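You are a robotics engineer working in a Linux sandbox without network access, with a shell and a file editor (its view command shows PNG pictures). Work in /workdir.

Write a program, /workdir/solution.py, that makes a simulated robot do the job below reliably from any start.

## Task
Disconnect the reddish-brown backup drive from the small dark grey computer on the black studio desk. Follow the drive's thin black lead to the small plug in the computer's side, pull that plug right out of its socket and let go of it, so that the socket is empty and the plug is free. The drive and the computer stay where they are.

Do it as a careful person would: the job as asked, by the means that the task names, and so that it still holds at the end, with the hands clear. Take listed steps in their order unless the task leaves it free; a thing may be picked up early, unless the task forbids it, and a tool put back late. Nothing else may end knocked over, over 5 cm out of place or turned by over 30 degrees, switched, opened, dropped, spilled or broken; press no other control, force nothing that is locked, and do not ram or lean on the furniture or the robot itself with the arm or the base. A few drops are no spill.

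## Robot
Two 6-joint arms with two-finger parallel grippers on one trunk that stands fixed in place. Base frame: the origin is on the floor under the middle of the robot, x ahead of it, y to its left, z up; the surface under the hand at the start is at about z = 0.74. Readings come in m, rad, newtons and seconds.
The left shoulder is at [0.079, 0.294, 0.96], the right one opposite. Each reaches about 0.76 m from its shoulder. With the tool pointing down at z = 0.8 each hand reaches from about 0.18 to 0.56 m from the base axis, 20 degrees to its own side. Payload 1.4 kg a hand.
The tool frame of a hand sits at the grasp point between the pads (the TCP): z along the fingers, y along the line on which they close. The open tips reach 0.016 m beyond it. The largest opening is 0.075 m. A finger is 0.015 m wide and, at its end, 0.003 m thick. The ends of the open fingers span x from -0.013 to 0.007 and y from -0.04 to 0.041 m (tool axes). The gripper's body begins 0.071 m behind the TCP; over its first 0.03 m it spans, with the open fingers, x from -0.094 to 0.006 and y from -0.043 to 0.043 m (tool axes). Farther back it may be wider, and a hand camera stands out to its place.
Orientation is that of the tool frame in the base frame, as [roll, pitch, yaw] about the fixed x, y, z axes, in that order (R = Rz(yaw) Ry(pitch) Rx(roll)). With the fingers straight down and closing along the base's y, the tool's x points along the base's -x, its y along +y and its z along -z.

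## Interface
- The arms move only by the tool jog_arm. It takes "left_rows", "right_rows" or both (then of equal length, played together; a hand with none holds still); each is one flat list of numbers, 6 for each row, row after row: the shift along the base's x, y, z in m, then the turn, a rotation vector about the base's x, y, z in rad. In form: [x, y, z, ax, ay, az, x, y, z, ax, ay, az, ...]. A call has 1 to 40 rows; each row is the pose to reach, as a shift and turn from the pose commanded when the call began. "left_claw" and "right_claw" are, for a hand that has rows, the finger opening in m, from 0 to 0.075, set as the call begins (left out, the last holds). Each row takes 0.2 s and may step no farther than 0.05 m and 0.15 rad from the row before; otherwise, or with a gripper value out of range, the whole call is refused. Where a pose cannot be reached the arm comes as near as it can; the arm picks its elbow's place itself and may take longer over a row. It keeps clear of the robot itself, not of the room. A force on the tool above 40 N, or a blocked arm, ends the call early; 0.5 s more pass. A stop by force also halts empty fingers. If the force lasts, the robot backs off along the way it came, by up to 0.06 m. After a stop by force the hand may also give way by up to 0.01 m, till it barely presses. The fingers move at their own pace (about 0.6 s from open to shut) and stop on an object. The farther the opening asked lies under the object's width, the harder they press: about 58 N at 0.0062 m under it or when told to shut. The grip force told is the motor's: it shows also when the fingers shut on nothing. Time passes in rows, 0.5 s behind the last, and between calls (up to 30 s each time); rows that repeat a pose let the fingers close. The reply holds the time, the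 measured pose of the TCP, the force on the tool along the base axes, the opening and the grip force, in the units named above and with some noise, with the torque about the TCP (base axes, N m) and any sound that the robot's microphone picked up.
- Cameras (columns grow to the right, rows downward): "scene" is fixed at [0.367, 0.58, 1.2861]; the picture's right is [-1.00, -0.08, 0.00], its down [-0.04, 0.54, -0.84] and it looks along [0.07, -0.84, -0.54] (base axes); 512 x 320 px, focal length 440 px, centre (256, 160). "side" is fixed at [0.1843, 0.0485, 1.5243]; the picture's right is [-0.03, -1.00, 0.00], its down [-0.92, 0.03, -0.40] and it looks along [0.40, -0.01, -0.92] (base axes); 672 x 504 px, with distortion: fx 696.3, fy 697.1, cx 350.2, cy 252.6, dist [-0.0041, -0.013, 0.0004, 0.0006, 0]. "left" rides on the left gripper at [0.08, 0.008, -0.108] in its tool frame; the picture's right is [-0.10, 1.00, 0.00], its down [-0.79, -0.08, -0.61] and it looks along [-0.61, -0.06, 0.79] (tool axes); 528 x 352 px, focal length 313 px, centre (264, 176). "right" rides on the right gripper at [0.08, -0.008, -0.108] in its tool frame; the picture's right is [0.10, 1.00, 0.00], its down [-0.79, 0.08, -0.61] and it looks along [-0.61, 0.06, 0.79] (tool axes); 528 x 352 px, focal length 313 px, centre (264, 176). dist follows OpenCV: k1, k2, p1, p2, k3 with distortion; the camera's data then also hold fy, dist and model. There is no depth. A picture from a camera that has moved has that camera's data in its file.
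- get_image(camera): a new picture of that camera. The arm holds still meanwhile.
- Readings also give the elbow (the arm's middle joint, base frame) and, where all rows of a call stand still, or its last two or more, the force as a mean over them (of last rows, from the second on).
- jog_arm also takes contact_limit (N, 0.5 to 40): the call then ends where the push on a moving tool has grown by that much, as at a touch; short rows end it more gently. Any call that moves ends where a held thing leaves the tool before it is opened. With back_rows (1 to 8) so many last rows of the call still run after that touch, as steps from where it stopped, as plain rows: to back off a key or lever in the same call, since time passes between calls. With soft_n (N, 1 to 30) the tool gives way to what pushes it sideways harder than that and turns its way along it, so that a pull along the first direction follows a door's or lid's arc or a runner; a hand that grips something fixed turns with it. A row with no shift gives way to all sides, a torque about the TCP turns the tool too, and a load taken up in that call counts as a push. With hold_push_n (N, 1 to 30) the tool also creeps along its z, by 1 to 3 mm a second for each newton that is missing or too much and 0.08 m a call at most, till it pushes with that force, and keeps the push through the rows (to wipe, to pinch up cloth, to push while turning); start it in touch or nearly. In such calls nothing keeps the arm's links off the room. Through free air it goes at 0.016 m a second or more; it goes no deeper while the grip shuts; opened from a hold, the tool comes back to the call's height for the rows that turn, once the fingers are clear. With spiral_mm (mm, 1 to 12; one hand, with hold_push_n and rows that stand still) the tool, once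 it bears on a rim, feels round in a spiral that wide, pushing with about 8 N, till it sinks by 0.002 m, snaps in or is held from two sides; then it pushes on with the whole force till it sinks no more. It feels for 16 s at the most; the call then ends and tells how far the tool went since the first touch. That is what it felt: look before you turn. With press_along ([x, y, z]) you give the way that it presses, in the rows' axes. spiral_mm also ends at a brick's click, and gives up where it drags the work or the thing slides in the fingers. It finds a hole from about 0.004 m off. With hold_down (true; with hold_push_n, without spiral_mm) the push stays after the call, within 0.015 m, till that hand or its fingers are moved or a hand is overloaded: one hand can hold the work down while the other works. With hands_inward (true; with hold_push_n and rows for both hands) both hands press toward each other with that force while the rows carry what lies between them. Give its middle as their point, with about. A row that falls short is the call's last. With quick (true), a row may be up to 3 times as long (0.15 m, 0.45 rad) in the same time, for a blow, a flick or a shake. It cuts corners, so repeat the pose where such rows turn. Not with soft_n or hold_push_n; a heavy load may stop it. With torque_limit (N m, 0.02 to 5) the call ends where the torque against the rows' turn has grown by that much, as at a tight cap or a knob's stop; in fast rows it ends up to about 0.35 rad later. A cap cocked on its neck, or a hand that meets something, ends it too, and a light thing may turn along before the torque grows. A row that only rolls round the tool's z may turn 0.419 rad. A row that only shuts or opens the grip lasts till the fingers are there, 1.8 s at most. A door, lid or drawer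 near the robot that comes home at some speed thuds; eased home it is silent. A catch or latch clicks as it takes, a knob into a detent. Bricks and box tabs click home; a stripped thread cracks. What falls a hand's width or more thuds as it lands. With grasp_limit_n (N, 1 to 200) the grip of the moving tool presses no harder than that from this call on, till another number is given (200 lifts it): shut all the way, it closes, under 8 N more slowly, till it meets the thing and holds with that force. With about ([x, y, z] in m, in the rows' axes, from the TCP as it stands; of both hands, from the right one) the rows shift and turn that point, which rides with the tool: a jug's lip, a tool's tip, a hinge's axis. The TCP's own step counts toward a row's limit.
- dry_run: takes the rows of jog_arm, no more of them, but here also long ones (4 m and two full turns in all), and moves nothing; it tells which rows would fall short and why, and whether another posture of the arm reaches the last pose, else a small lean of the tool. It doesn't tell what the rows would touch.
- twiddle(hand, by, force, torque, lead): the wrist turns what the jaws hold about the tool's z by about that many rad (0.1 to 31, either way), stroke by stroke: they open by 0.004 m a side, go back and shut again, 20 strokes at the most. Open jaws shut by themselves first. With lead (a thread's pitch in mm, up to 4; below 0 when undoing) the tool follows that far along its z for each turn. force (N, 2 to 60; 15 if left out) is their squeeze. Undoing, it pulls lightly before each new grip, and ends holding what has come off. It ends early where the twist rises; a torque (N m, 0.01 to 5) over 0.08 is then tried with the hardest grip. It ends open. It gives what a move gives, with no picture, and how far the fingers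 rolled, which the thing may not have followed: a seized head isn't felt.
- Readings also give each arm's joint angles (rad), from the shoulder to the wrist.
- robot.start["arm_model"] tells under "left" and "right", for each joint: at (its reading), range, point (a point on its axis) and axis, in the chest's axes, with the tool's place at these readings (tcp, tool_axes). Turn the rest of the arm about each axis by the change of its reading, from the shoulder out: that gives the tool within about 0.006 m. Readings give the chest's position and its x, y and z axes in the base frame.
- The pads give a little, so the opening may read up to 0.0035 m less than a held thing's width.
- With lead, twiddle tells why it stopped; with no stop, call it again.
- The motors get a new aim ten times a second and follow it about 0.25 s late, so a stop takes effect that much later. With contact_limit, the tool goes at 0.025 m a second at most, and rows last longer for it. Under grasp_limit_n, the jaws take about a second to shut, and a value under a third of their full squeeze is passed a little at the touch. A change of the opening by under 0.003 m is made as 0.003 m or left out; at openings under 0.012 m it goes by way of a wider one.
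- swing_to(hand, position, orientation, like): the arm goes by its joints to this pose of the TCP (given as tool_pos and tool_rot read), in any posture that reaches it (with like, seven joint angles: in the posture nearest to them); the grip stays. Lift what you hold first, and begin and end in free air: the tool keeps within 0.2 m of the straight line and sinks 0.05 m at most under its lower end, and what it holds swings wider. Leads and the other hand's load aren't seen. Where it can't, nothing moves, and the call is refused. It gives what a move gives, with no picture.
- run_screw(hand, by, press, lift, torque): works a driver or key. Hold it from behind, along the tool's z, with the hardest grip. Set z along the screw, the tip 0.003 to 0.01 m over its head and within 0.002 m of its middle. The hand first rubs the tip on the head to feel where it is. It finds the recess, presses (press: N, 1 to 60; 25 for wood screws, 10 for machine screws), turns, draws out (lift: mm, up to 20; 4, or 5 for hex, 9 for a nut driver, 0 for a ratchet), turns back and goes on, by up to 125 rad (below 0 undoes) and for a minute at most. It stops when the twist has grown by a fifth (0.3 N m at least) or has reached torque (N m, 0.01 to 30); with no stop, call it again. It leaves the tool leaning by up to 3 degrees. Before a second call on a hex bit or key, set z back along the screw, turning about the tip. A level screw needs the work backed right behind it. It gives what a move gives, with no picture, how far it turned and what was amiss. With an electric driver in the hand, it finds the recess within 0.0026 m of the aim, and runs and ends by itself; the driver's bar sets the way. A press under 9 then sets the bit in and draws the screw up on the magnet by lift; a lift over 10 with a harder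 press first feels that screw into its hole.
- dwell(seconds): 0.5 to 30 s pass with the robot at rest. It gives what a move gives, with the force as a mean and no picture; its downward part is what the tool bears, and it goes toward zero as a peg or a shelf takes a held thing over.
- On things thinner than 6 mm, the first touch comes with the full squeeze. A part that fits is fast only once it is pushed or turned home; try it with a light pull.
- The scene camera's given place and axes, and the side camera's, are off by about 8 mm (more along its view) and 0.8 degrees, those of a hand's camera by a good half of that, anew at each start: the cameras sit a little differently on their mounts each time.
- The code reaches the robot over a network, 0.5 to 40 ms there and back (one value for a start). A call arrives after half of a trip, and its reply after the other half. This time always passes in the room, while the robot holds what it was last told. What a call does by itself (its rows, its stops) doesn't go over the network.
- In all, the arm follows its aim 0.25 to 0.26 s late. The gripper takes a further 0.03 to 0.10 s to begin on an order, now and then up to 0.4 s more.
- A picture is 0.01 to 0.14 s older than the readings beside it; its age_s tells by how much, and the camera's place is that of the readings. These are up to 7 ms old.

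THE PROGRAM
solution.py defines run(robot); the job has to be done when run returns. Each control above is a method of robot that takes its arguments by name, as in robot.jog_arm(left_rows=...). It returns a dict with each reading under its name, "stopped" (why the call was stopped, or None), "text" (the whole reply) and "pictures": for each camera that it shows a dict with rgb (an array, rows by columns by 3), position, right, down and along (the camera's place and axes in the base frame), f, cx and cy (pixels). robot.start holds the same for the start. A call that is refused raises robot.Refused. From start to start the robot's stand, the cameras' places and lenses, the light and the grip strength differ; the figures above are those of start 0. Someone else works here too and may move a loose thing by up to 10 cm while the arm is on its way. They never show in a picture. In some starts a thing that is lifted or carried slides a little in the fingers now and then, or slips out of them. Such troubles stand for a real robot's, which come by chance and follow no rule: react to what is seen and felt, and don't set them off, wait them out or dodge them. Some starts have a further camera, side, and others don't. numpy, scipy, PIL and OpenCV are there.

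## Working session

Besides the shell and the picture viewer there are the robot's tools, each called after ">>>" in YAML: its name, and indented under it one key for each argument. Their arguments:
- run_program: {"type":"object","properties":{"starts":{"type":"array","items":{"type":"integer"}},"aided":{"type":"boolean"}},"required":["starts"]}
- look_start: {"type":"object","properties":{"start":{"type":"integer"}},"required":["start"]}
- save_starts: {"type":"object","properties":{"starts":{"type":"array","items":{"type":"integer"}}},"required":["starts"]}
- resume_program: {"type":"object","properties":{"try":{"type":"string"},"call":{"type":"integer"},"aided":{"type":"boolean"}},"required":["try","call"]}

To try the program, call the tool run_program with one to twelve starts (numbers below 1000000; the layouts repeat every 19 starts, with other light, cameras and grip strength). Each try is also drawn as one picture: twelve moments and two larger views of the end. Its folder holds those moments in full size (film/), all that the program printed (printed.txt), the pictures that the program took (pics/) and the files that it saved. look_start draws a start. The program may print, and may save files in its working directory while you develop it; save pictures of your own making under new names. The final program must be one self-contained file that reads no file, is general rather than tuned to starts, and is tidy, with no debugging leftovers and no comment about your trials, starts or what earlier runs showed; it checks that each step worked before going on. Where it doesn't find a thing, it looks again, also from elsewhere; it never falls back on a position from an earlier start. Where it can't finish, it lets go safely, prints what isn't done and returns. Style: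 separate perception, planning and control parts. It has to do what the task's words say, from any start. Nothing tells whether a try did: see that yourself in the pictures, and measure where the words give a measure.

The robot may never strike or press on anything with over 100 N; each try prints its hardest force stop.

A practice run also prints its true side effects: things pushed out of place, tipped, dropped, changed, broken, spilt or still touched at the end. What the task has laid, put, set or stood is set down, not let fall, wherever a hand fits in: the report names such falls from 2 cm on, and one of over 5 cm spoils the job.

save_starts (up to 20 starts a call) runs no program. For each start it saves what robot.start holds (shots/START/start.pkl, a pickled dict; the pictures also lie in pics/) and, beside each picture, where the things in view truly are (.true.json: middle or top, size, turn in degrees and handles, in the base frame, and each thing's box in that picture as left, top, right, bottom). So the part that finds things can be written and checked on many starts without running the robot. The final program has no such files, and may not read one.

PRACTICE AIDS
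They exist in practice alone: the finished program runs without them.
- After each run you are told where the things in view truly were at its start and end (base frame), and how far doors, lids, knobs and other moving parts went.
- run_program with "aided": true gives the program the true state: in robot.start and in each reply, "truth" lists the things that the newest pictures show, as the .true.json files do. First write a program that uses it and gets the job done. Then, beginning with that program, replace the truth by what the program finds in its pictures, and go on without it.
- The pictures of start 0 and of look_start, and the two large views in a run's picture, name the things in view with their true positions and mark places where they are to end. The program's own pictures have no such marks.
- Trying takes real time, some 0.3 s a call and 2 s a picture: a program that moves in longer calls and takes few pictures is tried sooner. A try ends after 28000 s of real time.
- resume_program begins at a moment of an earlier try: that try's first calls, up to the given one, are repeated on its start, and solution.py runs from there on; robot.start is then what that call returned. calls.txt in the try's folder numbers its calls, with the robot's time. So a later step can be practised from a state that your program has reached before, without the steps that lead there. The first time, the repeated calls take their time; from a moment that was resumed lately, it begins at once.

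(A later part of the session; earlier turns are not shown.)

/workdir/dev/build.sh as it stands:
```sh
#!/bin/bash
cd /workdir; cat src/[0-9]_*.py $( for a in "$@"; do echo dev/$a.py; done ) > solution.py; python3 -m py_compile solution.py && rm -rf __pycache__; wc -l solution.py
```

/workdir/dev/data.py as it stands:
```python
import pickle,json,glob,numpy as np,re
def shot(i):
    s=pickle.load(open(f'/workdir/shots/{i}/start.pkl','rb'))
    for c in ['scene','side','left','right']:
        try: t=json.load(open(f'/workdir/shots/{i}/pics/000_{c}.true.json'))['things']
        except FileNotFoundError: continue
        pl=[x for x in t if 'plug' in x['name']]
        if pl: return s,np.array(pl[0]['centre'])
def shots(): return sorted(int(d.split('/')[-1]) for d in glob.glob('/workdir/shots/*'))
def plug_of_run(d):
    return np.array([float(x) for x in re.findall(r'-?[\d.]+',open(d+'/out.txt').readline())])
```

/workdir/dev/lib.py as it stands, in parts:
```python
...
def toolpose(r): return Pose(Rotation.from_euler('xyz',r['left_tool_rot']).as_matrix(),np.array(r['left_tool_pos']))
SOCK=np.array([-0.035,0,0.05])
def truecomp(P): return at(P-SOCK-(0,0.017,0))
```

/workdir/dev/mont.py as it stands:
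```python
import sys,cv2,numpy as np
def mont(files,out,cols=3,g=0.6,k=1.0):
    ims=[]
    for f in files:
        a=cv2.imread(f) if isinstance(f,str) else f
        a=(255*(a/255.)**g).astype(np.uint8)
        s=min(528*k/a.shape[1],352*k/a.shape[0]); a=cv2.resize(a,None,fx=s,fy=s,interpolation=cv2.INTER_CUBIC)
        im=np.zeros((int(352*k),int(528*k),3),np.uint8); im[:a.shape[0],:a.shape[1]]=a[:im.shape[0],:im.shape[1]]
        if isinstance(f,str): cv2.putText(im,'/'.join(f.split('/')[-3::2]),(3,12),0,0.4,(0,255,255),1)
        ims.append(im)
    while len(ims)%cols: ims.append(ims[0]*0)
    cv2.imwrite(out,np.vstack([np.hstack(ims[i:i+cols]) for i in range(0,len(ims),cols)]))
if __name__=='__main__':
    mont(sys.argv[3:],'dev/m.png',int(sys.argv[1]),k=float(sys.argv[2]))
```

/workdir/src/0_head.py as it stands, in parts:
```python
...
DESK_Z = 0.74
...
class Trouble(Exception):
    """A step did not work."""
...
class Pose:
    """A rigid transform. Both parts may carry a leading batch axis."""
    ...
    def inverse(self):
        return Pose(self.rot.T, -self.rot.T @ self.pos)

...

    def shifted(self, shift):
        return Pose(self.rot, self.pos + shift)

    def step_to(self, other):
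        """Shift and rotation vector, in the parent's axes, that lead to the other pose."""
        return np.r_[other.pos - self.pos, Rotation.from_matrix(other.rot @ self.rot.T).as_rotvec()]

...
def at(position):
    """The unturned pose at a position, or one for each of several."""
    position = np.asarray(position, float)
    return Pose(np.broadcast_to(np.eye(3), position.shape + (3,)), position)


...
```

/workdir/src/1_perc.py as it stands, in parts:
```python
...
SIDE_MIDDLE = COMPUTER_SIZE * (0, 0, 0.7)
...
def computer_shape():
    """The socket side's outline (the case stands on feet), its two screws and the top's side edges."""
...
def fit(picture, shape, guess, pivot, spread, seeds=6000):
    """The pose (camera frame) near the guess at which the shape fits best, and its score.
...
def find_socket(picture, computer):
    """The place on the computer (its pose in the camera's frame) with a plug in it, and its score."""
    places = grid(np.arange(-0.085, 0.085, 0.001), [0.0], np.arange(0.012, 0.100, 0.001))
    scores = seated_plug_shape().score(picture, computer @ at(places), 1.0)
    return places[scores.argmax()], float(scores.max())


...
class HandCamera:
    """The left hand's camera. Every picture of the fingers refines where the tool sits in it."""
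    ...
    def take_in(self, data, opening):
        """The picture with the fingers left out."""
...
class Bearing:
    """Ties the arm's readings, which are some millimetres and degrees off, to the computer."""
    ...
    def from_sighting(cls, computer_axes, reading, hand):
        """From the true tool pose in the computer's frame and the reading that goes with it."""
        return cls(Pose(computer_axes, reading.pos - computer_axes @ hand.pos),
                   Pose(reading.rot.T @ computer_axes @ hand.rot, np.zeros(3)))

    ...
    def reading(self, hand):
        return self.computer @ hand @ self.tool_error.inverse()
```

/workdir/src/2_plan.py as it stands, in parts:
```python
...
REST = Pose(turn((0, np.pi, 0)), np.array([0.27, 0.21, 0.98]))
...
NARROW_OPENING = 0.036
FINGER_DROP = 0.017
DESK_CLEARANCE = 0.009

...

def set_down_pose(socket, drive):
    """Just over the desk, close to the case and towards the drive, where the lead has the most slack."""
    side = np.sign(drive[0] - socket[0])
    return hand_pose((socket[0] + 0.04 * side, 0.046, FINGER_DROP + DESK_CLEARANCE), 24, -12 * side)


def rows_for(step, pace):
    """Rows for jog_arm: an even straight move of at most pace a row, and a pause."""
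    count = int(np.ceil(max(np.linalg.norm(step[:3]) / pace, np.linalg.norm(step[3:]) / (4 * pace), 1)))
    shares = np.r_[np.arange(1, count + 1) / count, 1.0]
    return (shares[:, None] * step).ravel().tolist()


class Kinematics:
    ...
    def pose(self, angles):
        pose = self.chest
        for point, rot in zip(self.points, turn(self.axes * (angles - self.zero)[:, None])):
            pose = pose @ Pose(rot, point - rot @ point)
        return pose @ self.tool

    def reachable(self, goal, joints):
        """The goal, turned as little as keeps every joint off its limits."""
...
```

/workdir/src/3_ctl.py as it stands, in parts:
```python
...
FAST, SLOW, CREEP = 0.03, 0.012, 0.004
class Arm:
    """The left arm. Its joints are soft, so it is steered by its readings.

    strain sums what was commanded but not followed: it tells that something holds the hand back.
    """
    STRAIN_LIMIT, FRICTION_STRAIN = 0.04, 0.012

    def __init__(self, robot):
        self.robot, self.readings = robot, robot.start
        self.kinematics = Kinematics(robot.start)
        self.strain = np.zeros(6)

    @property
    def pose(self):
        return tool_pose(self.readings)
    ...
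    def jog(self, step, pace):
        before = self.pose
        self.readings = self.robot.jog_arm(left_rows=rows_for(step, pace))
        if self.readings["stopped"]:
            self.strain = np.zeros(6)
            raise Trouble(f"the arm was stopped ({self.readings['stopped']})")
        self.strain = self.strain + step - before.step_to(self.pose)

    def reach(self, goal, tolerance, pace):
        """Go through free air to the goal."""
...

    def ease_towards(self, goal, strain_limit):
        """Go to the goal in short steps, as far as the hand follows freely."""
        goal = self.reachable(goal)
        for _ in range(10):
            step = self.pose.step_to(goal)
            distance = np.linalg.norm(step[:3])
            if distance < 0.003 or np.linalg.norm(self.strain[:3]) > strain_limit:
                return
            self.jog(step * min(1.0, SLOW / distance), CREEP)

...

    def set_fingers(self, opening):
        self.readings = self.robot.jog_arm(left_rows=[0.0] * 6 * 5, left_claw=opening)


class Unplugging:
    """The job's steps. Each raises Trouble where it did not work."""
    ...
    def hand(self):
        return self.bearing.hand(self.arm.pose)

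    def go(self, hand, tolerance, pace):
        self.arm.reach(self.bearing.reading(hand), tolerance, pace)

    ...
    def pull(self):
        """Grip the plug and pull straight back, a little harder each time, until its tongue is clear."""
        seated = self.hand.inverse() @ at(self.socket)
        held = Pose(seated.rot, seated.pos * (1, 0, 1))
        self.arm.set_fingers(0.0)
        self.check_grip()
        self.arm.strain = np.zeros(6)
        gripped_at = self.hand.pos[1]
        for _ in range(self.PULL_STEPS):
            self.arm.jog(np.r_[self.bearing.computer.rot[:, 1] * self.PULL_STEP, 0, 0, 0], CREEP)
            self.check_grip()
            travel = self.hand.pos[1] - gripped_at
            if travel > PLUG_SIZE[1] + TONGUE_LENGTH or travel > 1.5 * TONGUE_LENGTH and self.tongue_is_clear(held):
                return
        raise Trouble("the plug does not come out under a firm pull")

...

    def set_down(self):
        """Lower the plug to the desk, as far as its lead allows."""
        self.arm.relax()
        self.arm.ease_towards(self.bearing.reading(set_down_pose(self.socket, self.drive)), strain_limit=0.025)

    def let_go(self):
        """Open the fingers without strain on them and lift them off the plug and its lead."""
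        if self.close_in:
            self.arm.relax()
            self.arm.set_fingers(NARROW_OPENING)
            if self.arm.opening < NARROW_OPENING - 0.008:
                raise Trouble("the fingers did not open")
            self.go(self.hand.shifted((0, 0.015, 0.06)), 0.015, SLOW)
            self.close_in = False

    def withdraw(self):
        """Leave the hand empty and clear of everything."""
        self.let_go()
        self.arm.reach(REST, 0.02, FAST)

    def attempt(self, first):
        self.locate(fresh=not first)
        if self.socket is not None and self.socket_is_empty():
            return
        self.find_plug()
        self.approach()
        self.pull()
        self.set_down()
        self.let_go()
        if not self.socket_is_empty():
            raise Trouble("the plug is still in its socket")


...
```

View /workdir/dev/m.png

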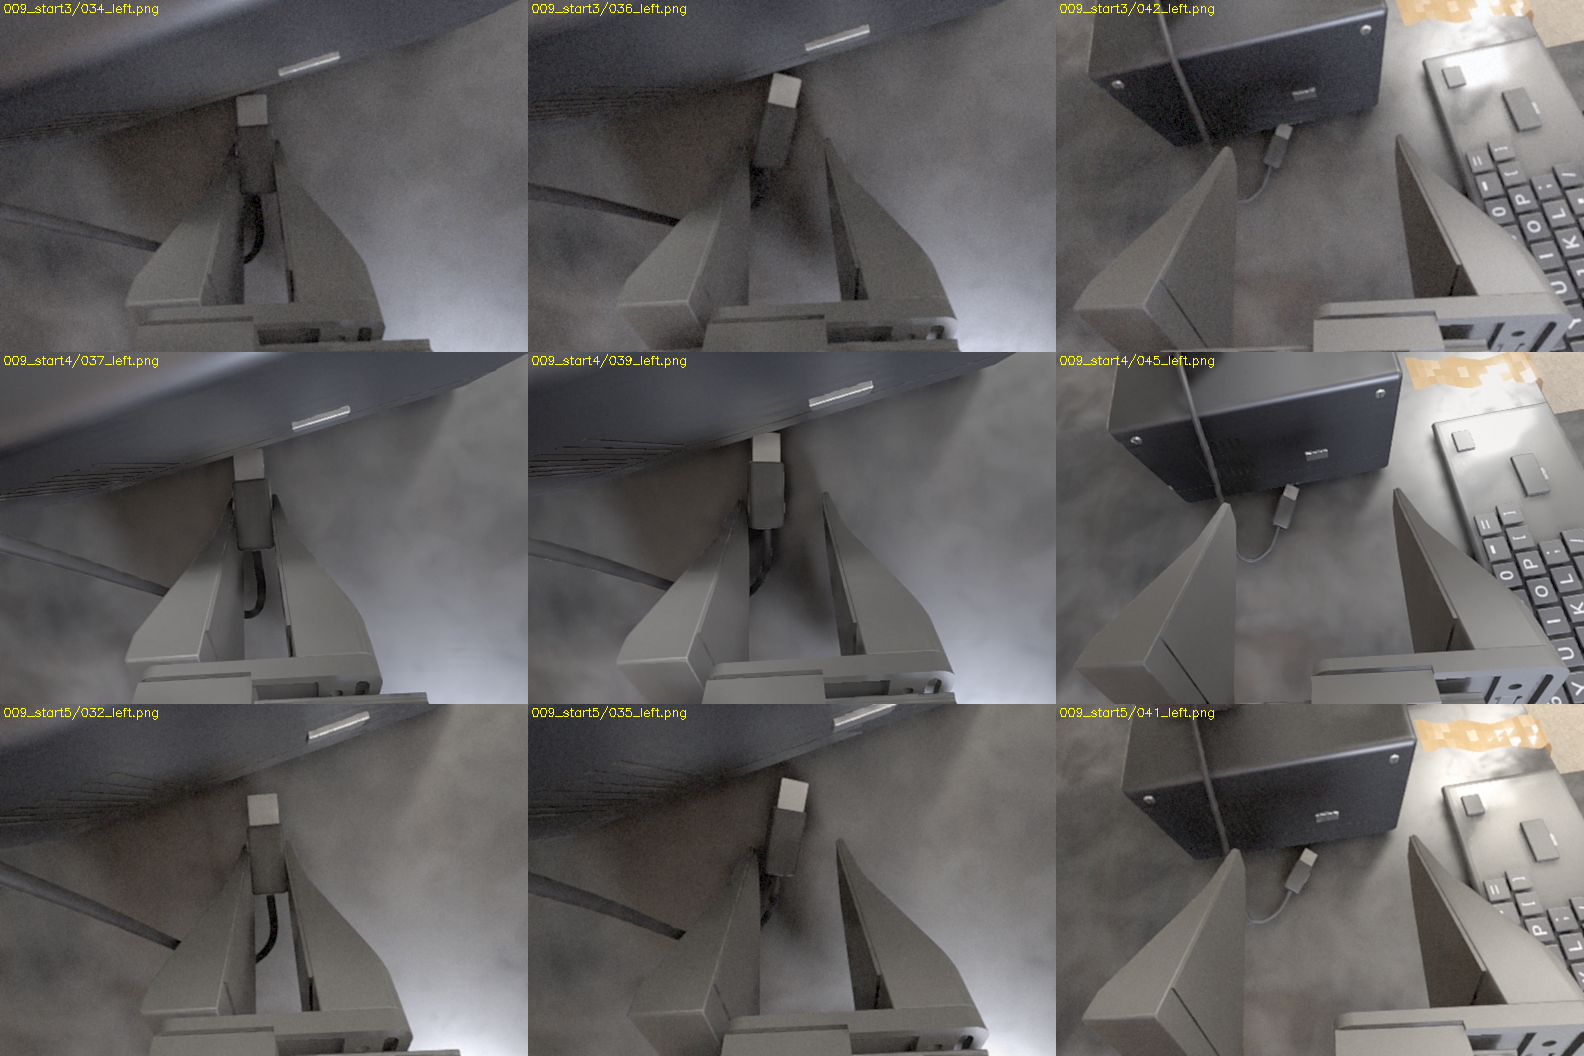

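```bash
cd /workdir
python3 - <<'E'
s=open('/workdir/src/2_plan.py').read()
s=s.replace('DESK_CLEARANCE = 0.009','DESK_CLEARANCE = 0.005').replace('0.04 * side, 0.046','0.04 * side, 0.054')
open('/workdir/src/2_plan.py','w').write(s)
s=open('/workdir/src/3_ctl.py').read()
i=s.index('    def ease_towards'); j=s.index('    def set_fingers')
s=s[:i]+'''    def aim_at(self, goal, pace):
        """Command the goal and no more, so that the hand cannot jump past it when a load goes."""
        self.jog(self.pose.step_to(self.reachable(goal)) - self.strain, pace)

'''+s[j:]
s=s.replace("    STRAIN_LIMIT, FRICTION_STRAIN = 0.04, 0.012\n","    STRAIN_LIMIT = 0.04\n")
i=s.index('    def set_down'); j=s.index('    def attempt')
s=s[:i]+'''    def set_down(self):
        """Lower the plug to the desk, as far as its lead allows."""
        goal = set_down_pose(self.socket, self.drive)
        self.arm.aim_at(self.bearing.reading(goal), CREEP)
        if self.hand.pos[2] > goal.pos[2] + 0.025:
            raise Trouble("the plug could not be lowered")

    def let_go(self):
        """Open the fingers and lift them off the plug and its lead."""
        self.arm.set_fingers(NARROW_OPENING)
        if self.arm.opening < NARROW_OPENING - 0.008:
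            raise Trouble("the fingers did not open")
        self.go(self.hand.shifted((0, 0.015, 0.06)), 0.025, SLOW)
        self.close_in = False

    def withdraw(self):
        """Leave the hand empty and clear of everything."""
        if self.close_in:
            self.arm.jog(-self.arm.strain, SLOW)
            self.let_go()
        self.arm.reach(REST, 0.02, FAST)

'''+s[j:]
open('/workdir/src/3_ctl.py','w').write(s)
E
dev/build.sh debug
```

```text
707 solution.py
```

>>> run_program:
  starts: [3,4,13,14]

```text
start 3: the program ran to its end; ended at 42 s after 29 calls; force stops 0; side effects: none; picture: runs/010_start3/film.png
truly, at the start (base frame, m): backup drive plug middle [0.535, 0.032, 0.79], turned 81.0 degrees; trackpad middle [0.368, -0.225, 0.744], turned -93.0 degrees; lock key middle [0.4, 0.005, 0.753], slid to -0.0 (shut 0.0, open 0.003); typing key full stop middle [0.346, 0.135, 0.753], slid to -0.0 (shut 0.0, open 0.002); typing key comma middle [0.346, 0.156, 0.753], slid to -0.0 (shut 0.0, open 0.002); typing key solidus middle [0.346, 0.113, 0.753], slid to -0.0 (shut 0.0, open 0.002); typing key m middle [0.346, 0.178, 0.753], slid to -0.0 (shut 0.0, open 0.002); typing key l middle [0.366, 0.141, 0.753], slid to -0.0 (shut 0.0, open 0.002); typing key k middle [0.366, 0.162, 0.753], slid to -0.0 (shut 0.0, open 0.002); typing key semicolon middle [0.366, 0.119, 0.753], slid to -0.0 (shut 0.0, open 0.002); space bar middle [0.325, 0.21, 0.753], slid to -0.0 (shut 0.0, open 0.003); typing key n middle [0.346, 0.199, 0.753], slid to -0.0 (shut 0.0, open 0.002); typing key j middle [0.366, 0.184, 0.753], slid to -0.0 (shut 0.0, open 0.002); typing key o middle [0.386, 0.147, 0.753], slid to -0.0 (shut 0.0, open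 0.002); typing key p middle [0.386, 0.125, 0.753], slid to -0.0 (shut 0.0, open 0.002); enter key middle [0.357, 0.05, 0.753], slid to -0.0 (shut 0.0, open 0.003)
truly, at the end (base frame, m): backup drive plug middle [0.575, 0.049, 0.748], turned 145.0 degrees; space bar middle [0.325, 0.21, 0.753], slid to -0.0 (shut 0.0, open 0.003); trackpad middle [0.368, -0.225, 0.744], turned -93.0 degrees; typing key n middle [0.346, 0.199, 0.753], slid to -0.0 (shut 0.0, open 0.002); typing key b middle [0.346, 0.221, 0.753], slid to -0.0 (shut 0.0, open 0.002); typing key m middle [0.346, 0.178, 0.753], slid to -0.0 (shut 0.0, open 0.002); typing key v middle [0.346, 0.242, 0.753], slid to -0.0 (shut 0.0, open 0.002); typing key comma middle [0.346, 0.156, 0.753], slid to -0.0 (shut 0.0, open 0.002); typing key c middle [0.346, 0.264, 0.753], slid to -0.0 (shut 0.0, open 0.002); typing key h middle [0.366, 0.205, 0.753], slid to -0.0 (shut 0.0, open 0.002); typing key g middle [0.366, 0.227, 0.753], slid to -0.0 (shut 0.0, open 0.002); typing key j middle [0.366, 0.184, 0.753], slid to -0.0 (shut 0.0, open 0.002); typing key f middle [0.366, 0.248, 0.753], slid to -0.0 (shut 0.0, open 0.002); lock key middle [0.4, 0.005, 0.753], slid to -0.0 (shut 0.0, open 0.003); typing key k middle [0.366, 0.162, 0.753], slid to -0.0 (shut 0.0, open 0.002); typing key full stop middle [0.346, 0.135, 0.753], slid to -0.0 (shut 0.0, open 0.002)
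truly, parts that move: lock key slides from 0 (shut) to 3 (open) mm: -0 at the start, -0 to -0 on the way, -0 at the end; typing key full stop slides from 0 (shut) to 2 (open) mm: -0 at the start, -0 to -0 on the way, -0 at the end; typing key comma slides from 0 (shut) to 2 (open) mm: -0 at the start, -0 to -0 on the way, -0 at the end; typing key solidus slides from 0 (shut) to 2 (open) mm: -0 at the start, -0 to -0 on the way, -0 at the end; typing key m slides from 0 (shut) to 2 (open) mm: -0 at the start, -0 to -0 on the way, -0 at the end; typing key l slides from 0 (shut) to 2 (open) mm: -0 at the start, -0 to -0 on the way, -0 at the end; typing key k slides from 0 (shut) to 2 (open) mm: -0 at the start, -0 to -0 on the way, -0 at the end; typing key semicolon slides from 0 (shut) to 2 (open) mm: -0 at the start, -0 to -0 on the way, -0 at the end
The socket is empty and the plug is free.

start 4: the program ran to its end; ended at 46 s after 32 calls; force stops 0; side effects: none; picture: runs/010_start4/film.png
truly, at the start (base frame, m): backup drive plug middle [0.535, -0.018, 0.79], turned 81.0 degrees; typing key j middle [0.366, 0.134, 0.753], slid to -0.0 (shut 0.0, open 0.002); typing key h middle [0.366, 0.155, 0.753], slid to -0.0 (shut 0.0, open 0.002); typing key u middle [0.386, 0.14, 0.753], slid to -0.0 (shut 0.0, open 0.002); typing key n middle [0.346, 0.149, 0.753], slid to -0.0 (shut 0.0, open 0.002); typing key y middle [0.386, 0.161, 0.753], slid to -0.0 (shut 0.0, open 0.002); typing key m middle [0.346, 0.128, 0.753], slid to -0.0 (shut 0.0, open 0.002); typing key i middle [0.386, 0.118, 0.753], slid to -0.0 (shut 0.0, open 0.002); typing key k middle [0.366, 0.112, 0.753], slid to -0.0 (shut 0.0, open 0.002); typing key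 g middle [0.366, 0.177, 0.753], slid to -0.0 (shut 0.0, open 0.002); typing key b middle [0.346, 0.171, 0.753], slid to -0.0 (shut 0.0, open 0.002); typing key seven middle [0.406, 0.146, 0.753], slid to -0.0 (shut 0.0, open 0.002); typing key t middle [0.386, 0.183, 0.753], slid to -0.0 (shut 0.0, open 0.002); typing key eight middle [0.406, 0.124, 0.753], slid to -0.0 (shut 0.0, open 0.002); typing key comma middle [0.346, 0.106, 0.753], slid to -0.0 (shut 0.0, open 0.002); typing key six middle [0.406, 0.167, 0.753], slid to -0.0 (shut 0.0, open 0.002)
truly, at the end (base frame, m): backup drive plug middle [0.578, -0.004, 0.748], turned 154.0 degrees; lock key middle [0.4, -0.045, 0.753], slid to -0.0 (shut 0.0, open 0.003); space bar middle [0.325, 0.16, 0.753], slid to -0.0 (shut 0.0, open 0.003); typing key c middle [0.346, 0.214, 0.753], slid to -0.0 (shut 0.0, open 0.002); typing key v middle [0.346, 0.192, 0.753], slid to -0.0 (shut 0.0, open 0.002); typing key x middle [0.346, 0.235, 0.753], slid to -0.0 (shut 0.0, open 0.002); typing key b middle [0.346, 0.171, 0.753], slid to -0.0 (shut 0.0, open 0.002); enter key middle [0.357, 0.0, 0.753], slid to -0.0 (shut 0.0, open 0.003); typing key f middle [0.366, 0.198, 0.753], slid to -0.0 (shut 0.0, open 0.002); typing key n middle [0.346, 0.149, 0.753], slid to -0.0 (shut 0.0, open 0.002); typing key d middle [0.366, 0.22, 0.753], slid to -0.0 (shut 0.0, open 0.002); typing key g middle [0.366, 0.177, 0.753], slid to -0.0 (shut 0.0, open 0.002); typing key h middle [0.366, 0.155, 0.753], slid to -0.0 (shut 0.0, open 0.002); typing key m middle [0.346, 0.128, 0.753], slid to -0.0 (shut 0.0, open 0.002); typing key t middle [0.386, 0.183, 0.753], slid to -0.0 (shut 0.0, open 0.002); typing key j middle [0.366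, 0.134, 0.753], slid to -0.0 (shut 0.0, open 0.002)
truly, parts that move: typing key j slides from 0 (shut) to 2 (open) mm: -0 at the start, -0 to -0 on the way, -0 at the end; typing key h slides from 0 (shut) to 2 (open) mm: -0 at the start, -0 to -0 on the way, -0 at the end; typing key u slides from 0 (shut) to 2 (open) mm: -0 at the start, -0 to -0 on the way, -0 at the end; typing key n slides from 0 (shut) to 2 (open) mm: -0 at the start, -0 to -0 on the way, -0 at the end; typing key y slides from 0 (shut) to 2 (open) mm: -0 at the start, -0 to -0 on the way, -0 at the end; typing key m slides from 0 (shut) to 2 (open) mm: -0 at the start, -0 to -0 on the way, -0 at the end; typing key i slides from 0 (shut) to 2 (open) mm: -0 at the start, -0 to -0 on the way, -0 at the end; typing key k slides from 0 (shut) to 2 (open) mm: -0 at the start, -0 to -0 on the way, -0 at the end
The socket is empty and the plug is free.

start 13: the program ran to its end; ended at 44 s after 31 calls; force stops 0; side effects: none; picture: runs/010_start13/film.png
truly, at the start (base frame, m): backup drive plug middle [0.485, -0.018, 0.79], turned 81.0 degrees; lock key middle [0.35, -0.045, 0.753], slid to -0.0 (shut 0.0, open 0.003); typing key full stop middle [0.296, 0.085, 0.753], slid to -0.0 (shut 0.0, open 0.002); typing key solidus middle [0.296, 0.063, 0.753], slid to -0.0 (shut 0.0, open 0.002); typing key comma middle [0.296, 0.106, 0.753], slid to -0.0 (shut 0.0, open 0.002); typing key l middle [0.316, 0.091, 0.753], slid to -0.0 (shut 0.0, open 0.002); typing key semicolon middle [0.316, 0.069, 0.753], slid to -0.0 (shut 0.0, open 0.002); typing key m middle [0.296, 0.128, 0.753], slid to -0.0 (shut 0.0, open 0.002); typing key k middle [0.316, 0.112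, 0.753], slid to -0.0 (shut 0.0, open 0.002); backup start button middle [0.526, -0.22, 0.889], slid to -0.0 (shut 0.0, open 0.003); typing key j middle [0.316, 0.134, 0.753], slid to -0.0 (shut 0.0, open 0.002); typing key p middle [0.336, 0.075, 0.753], slid to -0.0 (shut 0.0, open 0.002); typing key n middle [0.296, 0.149, 0.753], slid to -0.0 (shut 0.0, open 0.002); typing key o middle [0.336, 0.097, 0.753], slid to -0.0 (shut 0.0, open 0.002); space bar middle [0.275, 0.16, 0.753], slid to -0.0 (shut 0.0, open 0.003); typing key left square bracket middle [0.336, 0.054, 0.753], slid to -0.0 (shut 0.0, open 0.002)
truly, at the end (base frame, m): backup drive plug middle [0.526, -0.003, 0.748], turned 153.0 degrees; space bar middle [0.275, 0.16, 0.753], slid to -0.0 (shut 0.0, open 0.003); typing key e middle [0.336, 0.226, 0.753], slid to -0.0 (shut 0.0, open 0.002); typing key h middle [0.316, 0.155, 0.753], slid to -0.0 (shut 0.0, open 0.002); typing key y middle [0.336, 0.161, 0.753], slid to -0.0 (shut 0.0, open 0.002); lock key middle [0.35, -0.045, 0.753], slid to -0.0 (shut 0.0, open 0.003); typing key m middle [0.296, 0.128, 0.753], slid to -0.0 (shut 0.0, open 0.002); typing key j middle [0.316, 0.134, 0.753], slid to -0.0 (shut 0.0, open 0.002); typing key six middle [0.356, 0.167, 0.753], slid to -0.0 (shut 0.0, open 0.002); typing key u middle [0.336, 0.14, 0.753], slid to -0.0 (shut 0.0, open 0.002); typing key one middle [0.356, 0.275, 0.753], slid to -0.0 (shut 0.0, open 0.002); backup start button middle [0.526, -0.22, 0.889], slid to -0.0 (shut 0.0, open 0.003); typing key seven middle [0.356, 0.146, 0.753], slid to -0.0 (shut 0.0, open 0.002); stream alerts knob middle [0.302, 0.36, 0.779], turned to 135.0 degrees (shut 0.0, open 270.0); typing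 key comma middle [0.296, 0.106, 0.753], slid to -0.0 (shut 0.0, open 0.002); typing key k middle [0.316, 0.112, 0.753], slid to -0.0 (shut 0.0, open 0.002)
truly, parts that move: lock key slides from 0 (shut) to 3 (open) mm: -0 at the start, -0 to -0 on the way, -0 at the end; typing key full stop slides from 0 (shut) to 2 (open) mm: -0 at the start, -0 to -0 on the way, -0 at the end; typing key solidus slides from 0 (shut) to 2 (open) mm: -0 at the start, -0 to -0 on the way, -0 at the end; typing key comma slides from 0 (shut) to 2 (open) mm: -0 at the start, -0 to -0 on the way, -0 at the end; typing key l slides from 0 (shut) to 2 (open) mm: -0 at the start, -0 to -0 on the way, -0 at the end; typing key semicolon slides from 0 (shut) to 2 (open) mm: -0 at the start, -0 to -0 on the way, -0 at the end; typing key m slides from 0 (shut) to 2 (open) mm: -0 at the start, -0 to -0 on the way, -0 at the end; typing key k slides from 0 (shut) to 2 (open) mm: -0 at the start, -0 to -0 on the way, -0 at the end
The socket is empty and the plug is free.

start 14: the program ran to its end; ended at 41 s after 27 calls; force stops 0; side effects: none; picture: runs/010_start14/film.png
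truly, at the start (base frame, m): backup drive plug middle [0.485, -0.018, 0.79], turned 81.0 degrees; typing key seven middle [0.356, 0.146, 0.753], slid to -0.0 (shut 0.0, open 0.002); typing key six middle [0.356, 0.167, 0.753], slid to -0.0 (shut 0.0, open 0.002); typing key y middle [0.336, 0.161, 0.753], slid to -0.0 (shut 0.0, open 0.002); typing key eight middle [0.356, 0.124, 0.753], slid to -0.0 (shut 0.0, open 0.002); typing key u middle [0.336, 0.14, 0.753], slid to -0.0 (shut 0.0, open 0.002); typing key five middle [0.356, 0.189, 0.753], slid to -0.0 (shut 0.0, open 0.002); typing key t middle [0.336, 0.183, 0.753], slid to -0.0 (shut 0.0, open 0.002); typing key i middle [0.336, 0.118, 0.753], slid to -0.0 (shut 0.0, open 0.002); typing key h middle [0.316, 0.155, 0.753], slid to -0.0 (shut 0.0, open 0.002); typing key nine middle [0.356, 0.103, 0.753], slid to -0.0 (shut 0.0, open 0.002); typing key j middle [0.316, 0.134, 0.753], slid to -0.0 (shut 0.0, open 0.002); typing key g middle [0.316, 0.177, 0.753], slid to -0.0 (shut 0.0, open 0.002); typing key r middle [0.336, 0.204, 0.753], slid to -0.0 (shut 0.0, open 0.002); typing key four middle [0.356, 0.21, 0.753], slid to -0.0 (shut 0.0, open 0.002); typing key k middle [0.316, 0.112, 0.753], slid to -0.0 (shut 0.0, open 0.002)
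truly, at the end (base frame, m): backup drive plug middle [0.529, 0.004, 0.748], turned 138.0 degrees; backup start button middle [0.526, -0.22, 0.889], slid to -0.0 (shut 0.0, open 0.003); trackpad middle [0.318, -0.275, 0.744], turned -93.0 degrees; backup drive middle [0.56, -0.17, 0.912], turned -90.0 degrees; typing key c middle [0.296, 0.214, 0.753], slid to -0.0 (shut 0.0, open 0.002); typing key v middle [0.296, 0.192, 0.753], slid to -0.0 (shut 0.0, open 0.002); computer middle [0.52, -0.15, 0.797], turned -90.0 degrees; typing key x middle [0.296, 0.235, 0.753], slid to -0.0 (shut 0.0, open 0.002); typing key b middle [0.296, 0.171, 0.753], slid to -0.0 (shut 0.0, open 0.002); typing key f middle [0.316, 0.198, 0.753], slid to -0.0 (shut 0.0, open 0.002); typing key d middle [0.316, 0.22, 0.753], slid to -0.0 (shut 0.0, open 0.002); space bar middle [0.275, 0.16, 0.753], slid to -0.0 (shut 0.0, open 0.003); typing key g middle [0.316, 0.177, 0.753], slid to -0.0 (shut 0.0, open 0.002); typing key z middle [0.296, 0.257, 0.753], slid to -0.0 (shut 0.0, open 0.002); typing key s middle [0.316, 0.241, 0.753], slid to -0.0 (shut 0.0, open 0.002); typing key n middle [0.296, 0.149, 0.753], slid to -0.0 (shut 0.0, open 0.002)
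truly, parts that move: typing key seven slides from 0 (shut) to 2 (open) mm: -0 at the start, -0 to -0 on the way, -0 at the end; typing key six slides from 0 (shut) to 2 (open) mm: -0 at the start, -0 to -0 on the way, -0 at the end; typing key y slides from 0 (shut) to 2 (open) mm: -0 at the start, -0 to -0 on the way, -0 at the end; typing key eight slides from 0 (shut) to 2 (open) mm: -0 at the start, -0 to -0 on the way, -0 at the end; typing key u slides from 0 (shut) to 2 (open) mm: -0 at the start, -0 to -0 on the way, -0 at the end; typing key five slides from 0 (shut) to 2 (open) mm: -0 at the start, -0 to -0 on the way, -0 at the end; typing key t slides from 0 (shut) to 2 (open) mm: -0 at the start, -0 to -0 on the way, -0 at the end; typing key i slides from 0 (shut) to 2 (open) mm: -0 at the start, -0 to -0 on the way, -0 at the end
The socket is empty and the plug is free.
```

```bash
cd /workdir; for s in 3 4 13 14; do sed -n '/tongue T/,/== socket_is/p' runs/010_start$s/out.txt | cut -c1-190; done;  python3 dev/mont.py 4 0.9 $(for s in 3 4 13 14; do ls runs/010_start$s/pics/*left.png | tail -4; done)
```

```text
   tongue True
== set_down
   jog [ 39.5  -9.1 -34.5] 30.2 hand [ 8.2 43.2 32.5] lean 26 close [ 8.7 -6.7] strain [ -3.2  10.8 -10.5] F [5.5, -2.7, 2.3] op 0.0153 j5,7 1.121 1.682
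== let_go
   fingers 31.9 hand [ 6.4 48.7 26.4] lean 25 close [ 8.4 -5.8] strain [ -3.2  10.8 -10.5] F [1.6, -1.8, 2.2] op 0.036 j5,7 1.136 1.682
   jog [ 0.1 15.  60. ] 33.9 hand [-1.  66.9 67.5] lean 24 close [ 8.2 -3.2] strain [ 7.4 -3.3 18.9] F [6.8, -1.5, -1.5] op 0.036 j5,7 1.288 1.662
== socket_is_empty
   tongue True
== set_down
   jog [ 39.8 -24.6 -35.6] 32.1 hand [ 8.7 44.2 32.1] lean 26 close [ 9.3 -5.9] strain [ -4.7   9.7 -10.1] F [-6.3, 1.3, 2.6] op 0.0151 j5,7 1.028 1.733
== let_go
   fingers 33.8 hand [ 8.5 46.1 25.4] lean 26 close [ 9.2 -5.8] strain [ -4.7   9.7 -10.1] F [5.6, -3.0, 0.7] op 0.0362 j5,7 1.004 1.733
   jog [-0.1 15.  60. ] 35.7 hand [-2.1 67.  63. ] lean 24 close [ 9.2 -2.4] strain [10.6 -5.8 22.4] F [2.6, -2.0, -2.8] op 0.0362 j5,7 1.134 1.707
   jog [10.6 -5.8 22.4] 37.1 hand [ 9.7 63.8 87. ] lean 25 close [ 9.  -5.8] strain [ 9.4 -8.5 20.8] F [-2.8, 1.1, -0.8] op 0.0362 j5,7 1.145 1.705
== socket_is_empty
   tongue True
== set_down
   jog [ 39.1 -17.1 -36.1] 31.1 hand [ 6.3 44.7 32.1] lean 25 close [13.4 -3.4] strain [ -2.2   9.3 -10.1] F [-6.7, 1.0, 3.0] op 0.015 j5,7 0.826 1.719
== let_go
   fingers 32.9 hand [ 7.1 41.7 34.8] lean 26 close [13.5 -4. ] strain [ -2.2   9.3 -10.1] F [-0.4, 0.1, 0.3] op 0.0362 j5,7 0.815 1.719
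   jog [ 0.1 15.  60. ] 34.9 hand [-3.6 67.9 65.2] lean 26 close [13.6 -2.7] strain [ 10.7 -11.2  29.6] F [1.7, -0.5, -2.3] op 0.0362 j5,7 0.869 1.672
   jog [ 10.7 -11.2  29.6] 36.2 hand [10.4 59.9 99.2] lean 27 close [13.2 -4.6] strain [  7.3 -14.4  25.2] F [-2.1, 1.3, -0.9] op 0.0362 j5,7 0.958 1.684
== socket_is_empty
   tongue True
== set_down
   jog [ 39.3  -3.  -35.4] 28.1 hand [11.  41.4 36.7] lean 26 close [12.2 -2.9] strain [ -4.9  12.6 -14.7] F [-6.4, 1.0, 3.5] op 0.0152 j5,7 0.93 1.73
== let_go
   fingers 29.8 hand [ 6.6 47.2 26.9] lean 24 close [12.2 -1.2] strain [ -4.9  12.6 -14.7] F [-2.3, -0.2, 2.8] op 0.036 j5,7 0.955 1.728
   jog [ 0.1 15.  60. ] 31.8 hand [-1.1 71.1 64.8] lean 22 close [11.7  1.6] strain [ 7.7 -9.  22.1] F [2.6, -0.5, -1.9] op 0.036 j5,7 1.082 1.7
== socket_is_empty
```

View /workdir/dev/m.png

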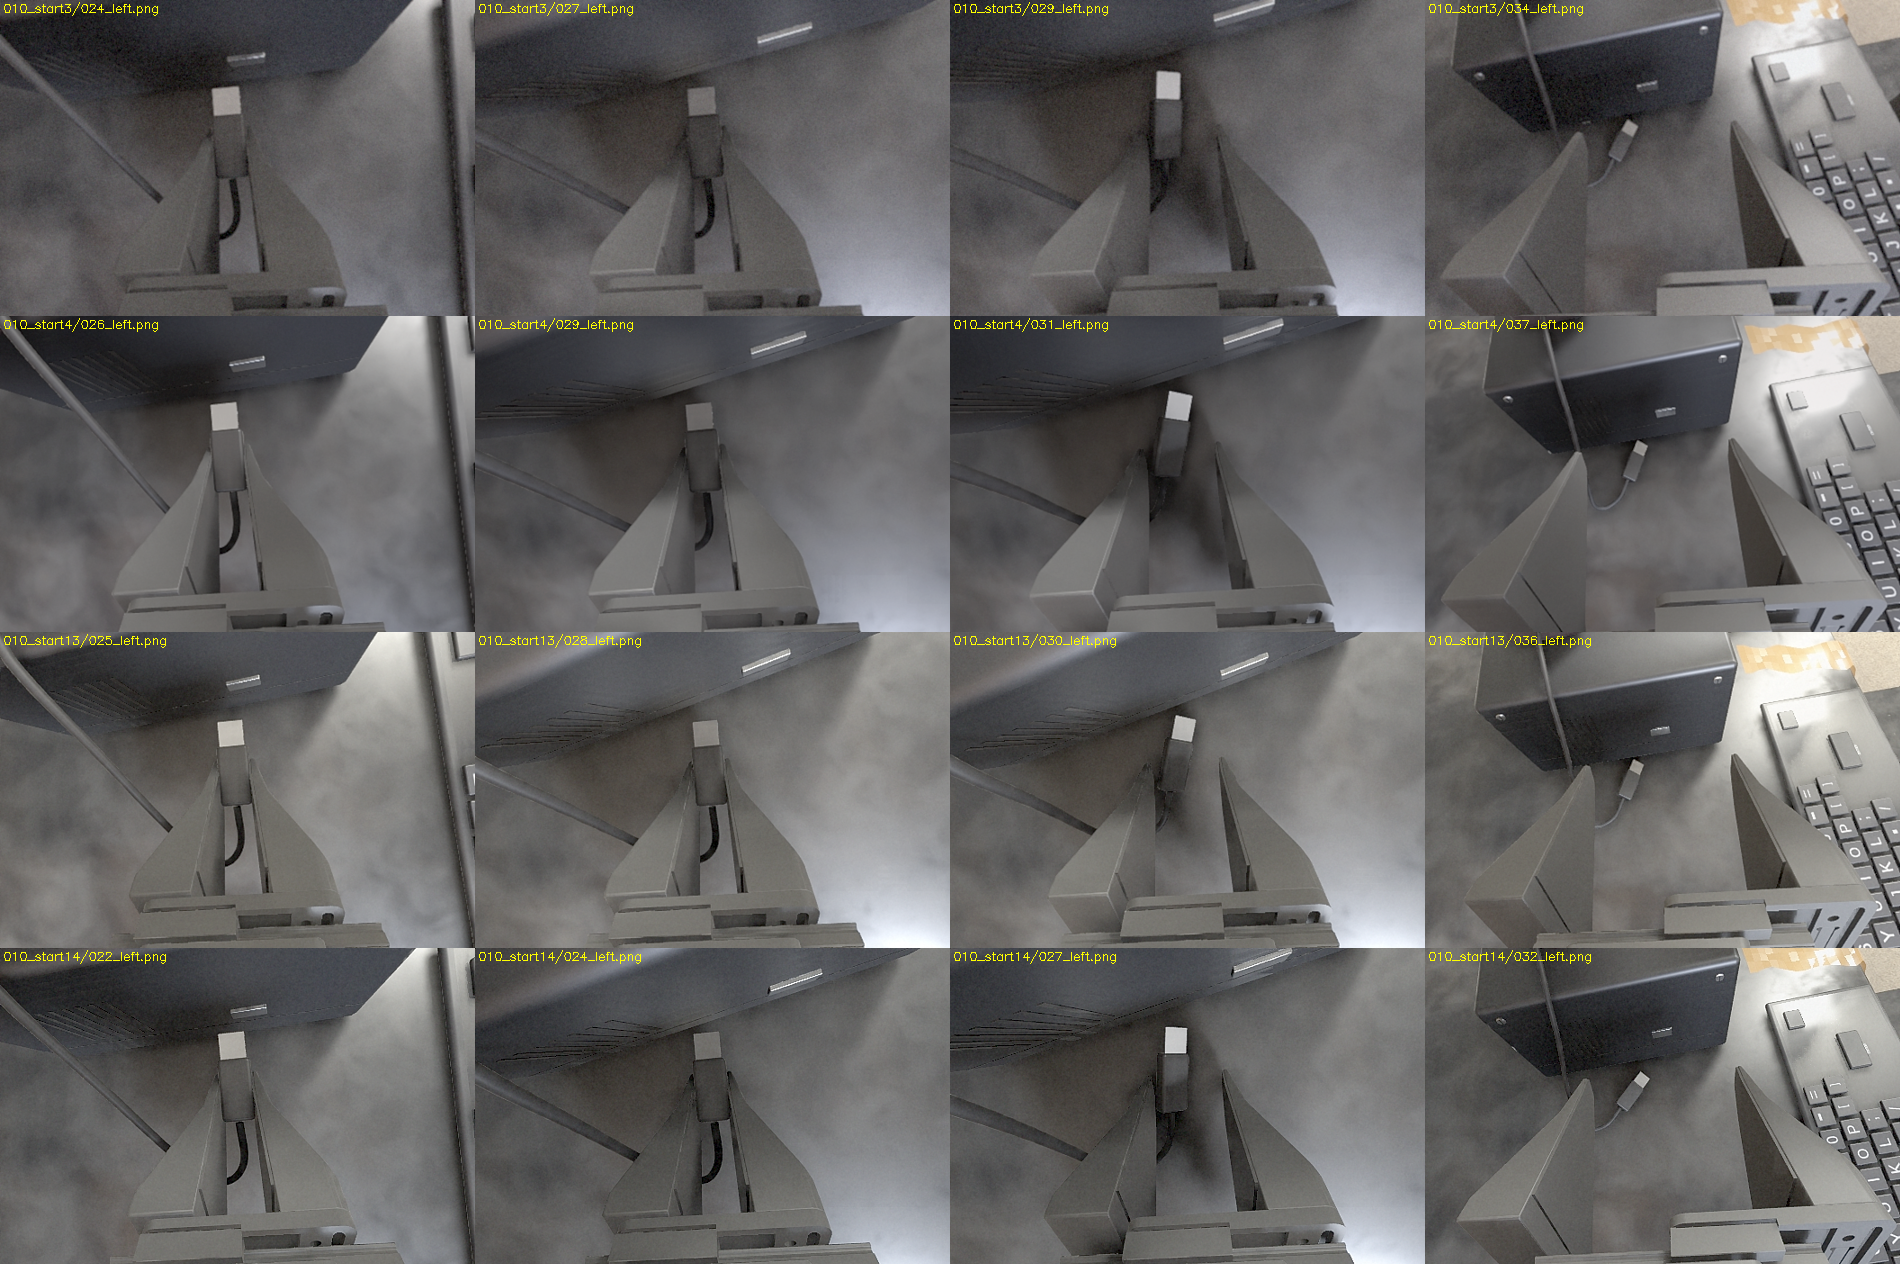

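```bash
cd /workdir
python3 - <<'E'
s=open('/workdir/src/3_ctl.py').read()
s=s.replace('''        self.go(self.hand.shifted((0, 0.015, 0.06)), 0.025, SLOW)
        self.close_in = False
''','''        height = self.hand.pos[2]
        self.arm.jog(shift_along(self.bearing.computer, (0, 0.015, 0.07)), SLOW)
        if self.hand.pos[2] < height + 0.02:
            raise Trouble("the hand did not come up")
        self.close_in = False
''')
s=s.replace("np.r_[self.bearing.computer.rot[:, 1] * self.PULL_STEP, 0, 0, 0]","shift_along(self.bearing.computer, (0, self.PULL_STEP, 0))")
open('/workdir/src/3_ctl.py','w').write(s)
s=open('/workdir/src/2_plan.py').read()
s=s.replace('''def rows_for''','''def shift_along(frame, shift):
    """The step (base axes) for a shift that is given in the frame's axes."""
    return np.r_[frame.rot @ shift, np.zeros(3)]


def rows_for''')
open('/workdir/src/2_plan.py','w').write(s)
s=open('/workdir/src/0_head.py').read()
s=s.replace('''    def shifted(self, shift):
        return Pose(self.rot, self.pos + shift)

''','')
open('/workdir/src/0_head.py','w').write(s)
E
cd dev; cat > t_wrong.py <<'E'
from lib import *
rng=np.random.default_rng(1); R=[]
for d in sorted(glob.glob('../runs/006_*')):
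    L=pickle.load(open(d+'/log.pkl','rb')); P=plug_of_run(d); T=truecomp(P)
    st,_=shot(int(d.split('start')[1])); cam=HandCamera(st); r=L[0][2]; pic=cam.take_in(L[0][1]['pictures']['left'],r['left_opening'])
    ref,_=fit(pic,computer_shape(),pic.camera.inverse()@T,SIDE_MIDDLE,Unplugging.SEARCH_SPREAD,20000)
    for dist in (0.02,0.03,0.04,0.06,0.1):
        for k in range(4):
            a=rng.uniform(0,6.28); G=T@at((dist*np.cos(a),dist*np.sin(a),0))
            pose,sc=fit(pic,computer_shape(),pic.camera.inverse()@G,SIDE_MIDDLE,Unplugging.SEARCH_SPREAD,20000)
            so,ss=find_socket(pic,pose); e=np.linalg.norm((ref@at(SOCK)).pos-(pose@at(so)).pos)
            R.append((dist,e,sc,ss,np.linalg.norm(so-SOCK)))
R=np.array(R); np.set_printoptions(precision=3)
for dist in np.unique(R[:,0]):
    A=R[R[:,0]==dist]; ok=(A[:,1]<0.004)&(A[:,4]<0.004)
    print(dist,'right',ok.sum(),'of',len(A),'min right',A[ok,2:4].min(0) if ok.any() else None,'max wrong',A[~ok,2:4].max(0) if (~ok).any() else None)
print(R[((R[:,1]>=0.004)|(R[:,4]>=0.004))&(R[:,2]>0.38)])
E
python3 t_wrong.py
```

```text
0.02 right 40 of 40 min right [0.626 0.451] max wrong None
0.03 right 40 of 40 min right [0.626 0.452] max wrong None
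0.04 right 40 of 40 min right [0.626 0.452] max wrong None
0.06 right 39 of 40 min right [0.626 0.452] max wrong [0.504 0.384]
0.1 right 13 of 40 min right [0.621 0.457] max wrong [0.512 0.595]
[[0.1   0.045 0.42  0.381 0.02 ]
 [0.1   0.044 0.397 0.359 0.013]
 [0.1   0.171 0.416 0.177 0.052]
 [0.1   0.023 0.451 0.5   0.011]
 [0.1   0.022 0.428 0.526 0.008]
 [0.1   0.075 0.459 0.404 0.025]
 [0.1   0.046 0.396 0.499 0.023]
 [0.1   0.047 0.394 0.488 0.023]
 [0.1   0.026 0.432 0.533 0.009]
 [0.1   0.09  0.512 0.494 0.028]
 [0.1   0.048 0.419 0.415 0.021]
 [0.06  0.094 0.504 0.384 0.03 ]
 [0.1   0.095 0.506 0.38  0.03 ]
 [0.1   0.053 0.439 0.423 0.023]
 [0.1   0.032 0.394 0.4   0.01 ]
 [0.1   0.042 0.381 0.37  0.018]
 [0.1   0.035 0.406 0.526 0.019]
 [0.1   0.041 0.417 0.528 0.021]
 [0.1   0.029 0.474 0.501 0.014]
 [0.1   0.051 0.405 0.342 0.022]
 [0.1   0.041 0.38  0.387 0.013]]
```

```bash
cd /workdir/dev; cat > t_wrong.py <<'E'
from lib import *
rng=np.random.default_rng(1); R=[]
for d in sorted(glob.glob('../runs/006_*')):
    L=pickle.load(open(d+'/log.pkl','rb')); P=plug_of_run(d); T=truecomp(P)
    st,_=shot(int(d.split('start')[1])); cam=HandCamera(st); r=L[0][2]; pic=cam.take_in(L[0][1]['pictures']['left'],r['left_opening'])
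    ref,_=fit(pic,computer_shape(),pic.camera.inverse()@T,SIDE_MIDDLE,Unplugging.SEARCH_SPREAD,20000)
    for dist in (0.0,0.08,0.1):
        for k in range(8 if dist else 1):
            a=rng.uniform(0,6.28); G=T@at((dist*np.cos(a),dist*np.sin(a),0))
            pose,sc=fit(pic,computer_shape(),pic.camera.inverse()@G,SIDE_MIDDLE,Unplugging.SEARCH_SPREAD,20000)
            so,ss=find_socket(pic,pose); e=np.linalg.norm((ref@at(SOCK)).pos-(pose@at(so)).pos)
            B=Bearing.from_sighting(T.rot,toolpose(r),pose.inverse()@cam.tool)
            R.append((dist,e,sc,ss,np.linalg.norm(so-SOCK),np.degrees(Rotation.from_matrix(B.tool_error.rot).magnitude()),B.computer.pos[2]-DESK_Z))
R=np.array(R); np.set_printoptions(precision=3)
print(R[R[:,0]==0])
print(R[((R[:,1]>=0.004)|(R[:,4]>=0.004))&(R[:,2]>0.42)])
E
python3 t_wrong.py
```

```text
[[ 0.     0.     0.706  0.542  0.     4.754 -0.001]
 [ 0.     0.     0.67   0.562  0.     4.688 -0.002]
 [ 0.     0.     0.668  0.625  0.     2.826 -0.001]
 [ 0.     0.001  0.626  0.551  0.001  3.586 -0.006]
 [ 0.     0.001  0.712  0.585  0.001  2.509 -0.011]
 [ 0.     0.     0.661  0.575  0.     6.953  0.001]
 [ 0.     0.001  0.697  0.455  0.001  2.425 -0.012]
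 [ 0.     0.     0.657  0.551  0.     4.281 -0.004]
 [ 0.     0.001  0.702  0.614  0.001  2.299 -0.01 ]
 [ 0.     0.001  0.701  0.502  0.001  4.863 -0.004]]
[[ 0.08   0.063  0.486  0.505  0.02   6.491 -0.027]
 [ 0.1    0.074  0.492  0.492  0.024  7.515 -0.031]
 [ 0.1    0.031  0.463  0.479  0.014  5.355  0.017]
 [ 0.1    0.031  0.424  0.577  0.016  3.492 -0.015]
 [ 0.1    0.103  0.503  0.483  0.028  4.81  -0.052]
 [ 0.1    0.08   0.484  0.468  0.023  2.396 -0.043]
 [ 0.1    0.081  0.485  0.462  0.024  2.313 -0.044]
 [ 0.1    0.08   0.484  0.467  0.023  2.425 -0.043]
 [ 0.1    0.081  0.485  0.463  0.024  2.361 -0.044]
 [ 0.1    0.074  0.459  0.405  0.024  4.673 -0.044]
 [ 0.1    0.074  0.459  0.405  0.024  4.789 -0.044]
 [ 0.1    0.075  0.459  0.404  0.025  4.62  -0.045]
 [ 0.1    0.074  0.459  0.405  0.024  4.724 -0.044]
 [ 0.1    0.062  0.462  0.546  0.029  3.724 -0.044]
 [ 0.1    0.062  0.461  0.543  0.03   3.653 -0.045]
 [ 0.1    0.042  0.438  0.436  0.018  3.23   0.013]
 [ 0.1    0.07   0.458  0.532  0.033  4.309 -0.05 ]
 [ 0.1    0.041  0.439  0.444  0.017  3.228  0.013]
 [ 0.08   0.093  0.505  0.381  0.029  5.733 -0.047]
 [ 0.08   0.03   0.451  0.452  0.014  6.039  0.019]
 [ 0.08   0.095  0.506  0.38   0.03   5.913 -0.047]
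 [ 0.08   0.03   0.451  0.459  0.014  6.092  0.019]
 [ 0.1    0.024  0.432  0.541  0.023  7.985 -0.003]
 [ 0.1    0.095  0.506  0.379  0.03   5.905 -0.047]
 [ 0.1    0.094  0.505  0.381  0.029  5.815 -0.047]
 [ 0.1    0.094  0.506  0.38   0.03   5.82  -0.047]
 [ 0.08   0.032  0.44   0.39   0.014  2.68   0.007]
 [ 0.1    0.033  0.44   0.391  0.014  2.697  0.007]
 [ 0.1    0.083  0.496  0.339  0.028  3.9   -0.055]
 [ 0.1    0.084  0.496  0.339  0.028  3.793 -0.055]
 [ 0.1    0.085  0.496  0.339  0.028  3.776 -0.055]
 [ 0.1    0.09   0.463  0.33   0.029  4.089 -0.051]
 [ 0.1    0.09   0.463  0.331  0.027  4.051 -0.051]
 [ 0.1    0.09   0.463  0.331  0.027  4.086 -0.051]
 [ 0.08   0.029  0.473  0.499  0.014  2.775  0.005]
 [ 0.1    0.048  0.495  0.469  0.013  7.443 -0.03 ]
 [ 0.1    0.061  0.512  0.421  0.017  9.986 -0.031]
 [ 0.1    0.019  0.473  0.544  0.01   2.172 -0.   ]
 [ 0.1    0.02   0.473  0.548  0.01   2.266  0.   ]
 [ 0.1    0.076  0.501  0.411  0.026  5.873 -0.042]
 [ 0.1    0.025  0.462  0.478  0.011  5.018  0.01 ]
 [ 0.1    0.037  0.446  0.513  0.018  4.523 -0.024]]
```

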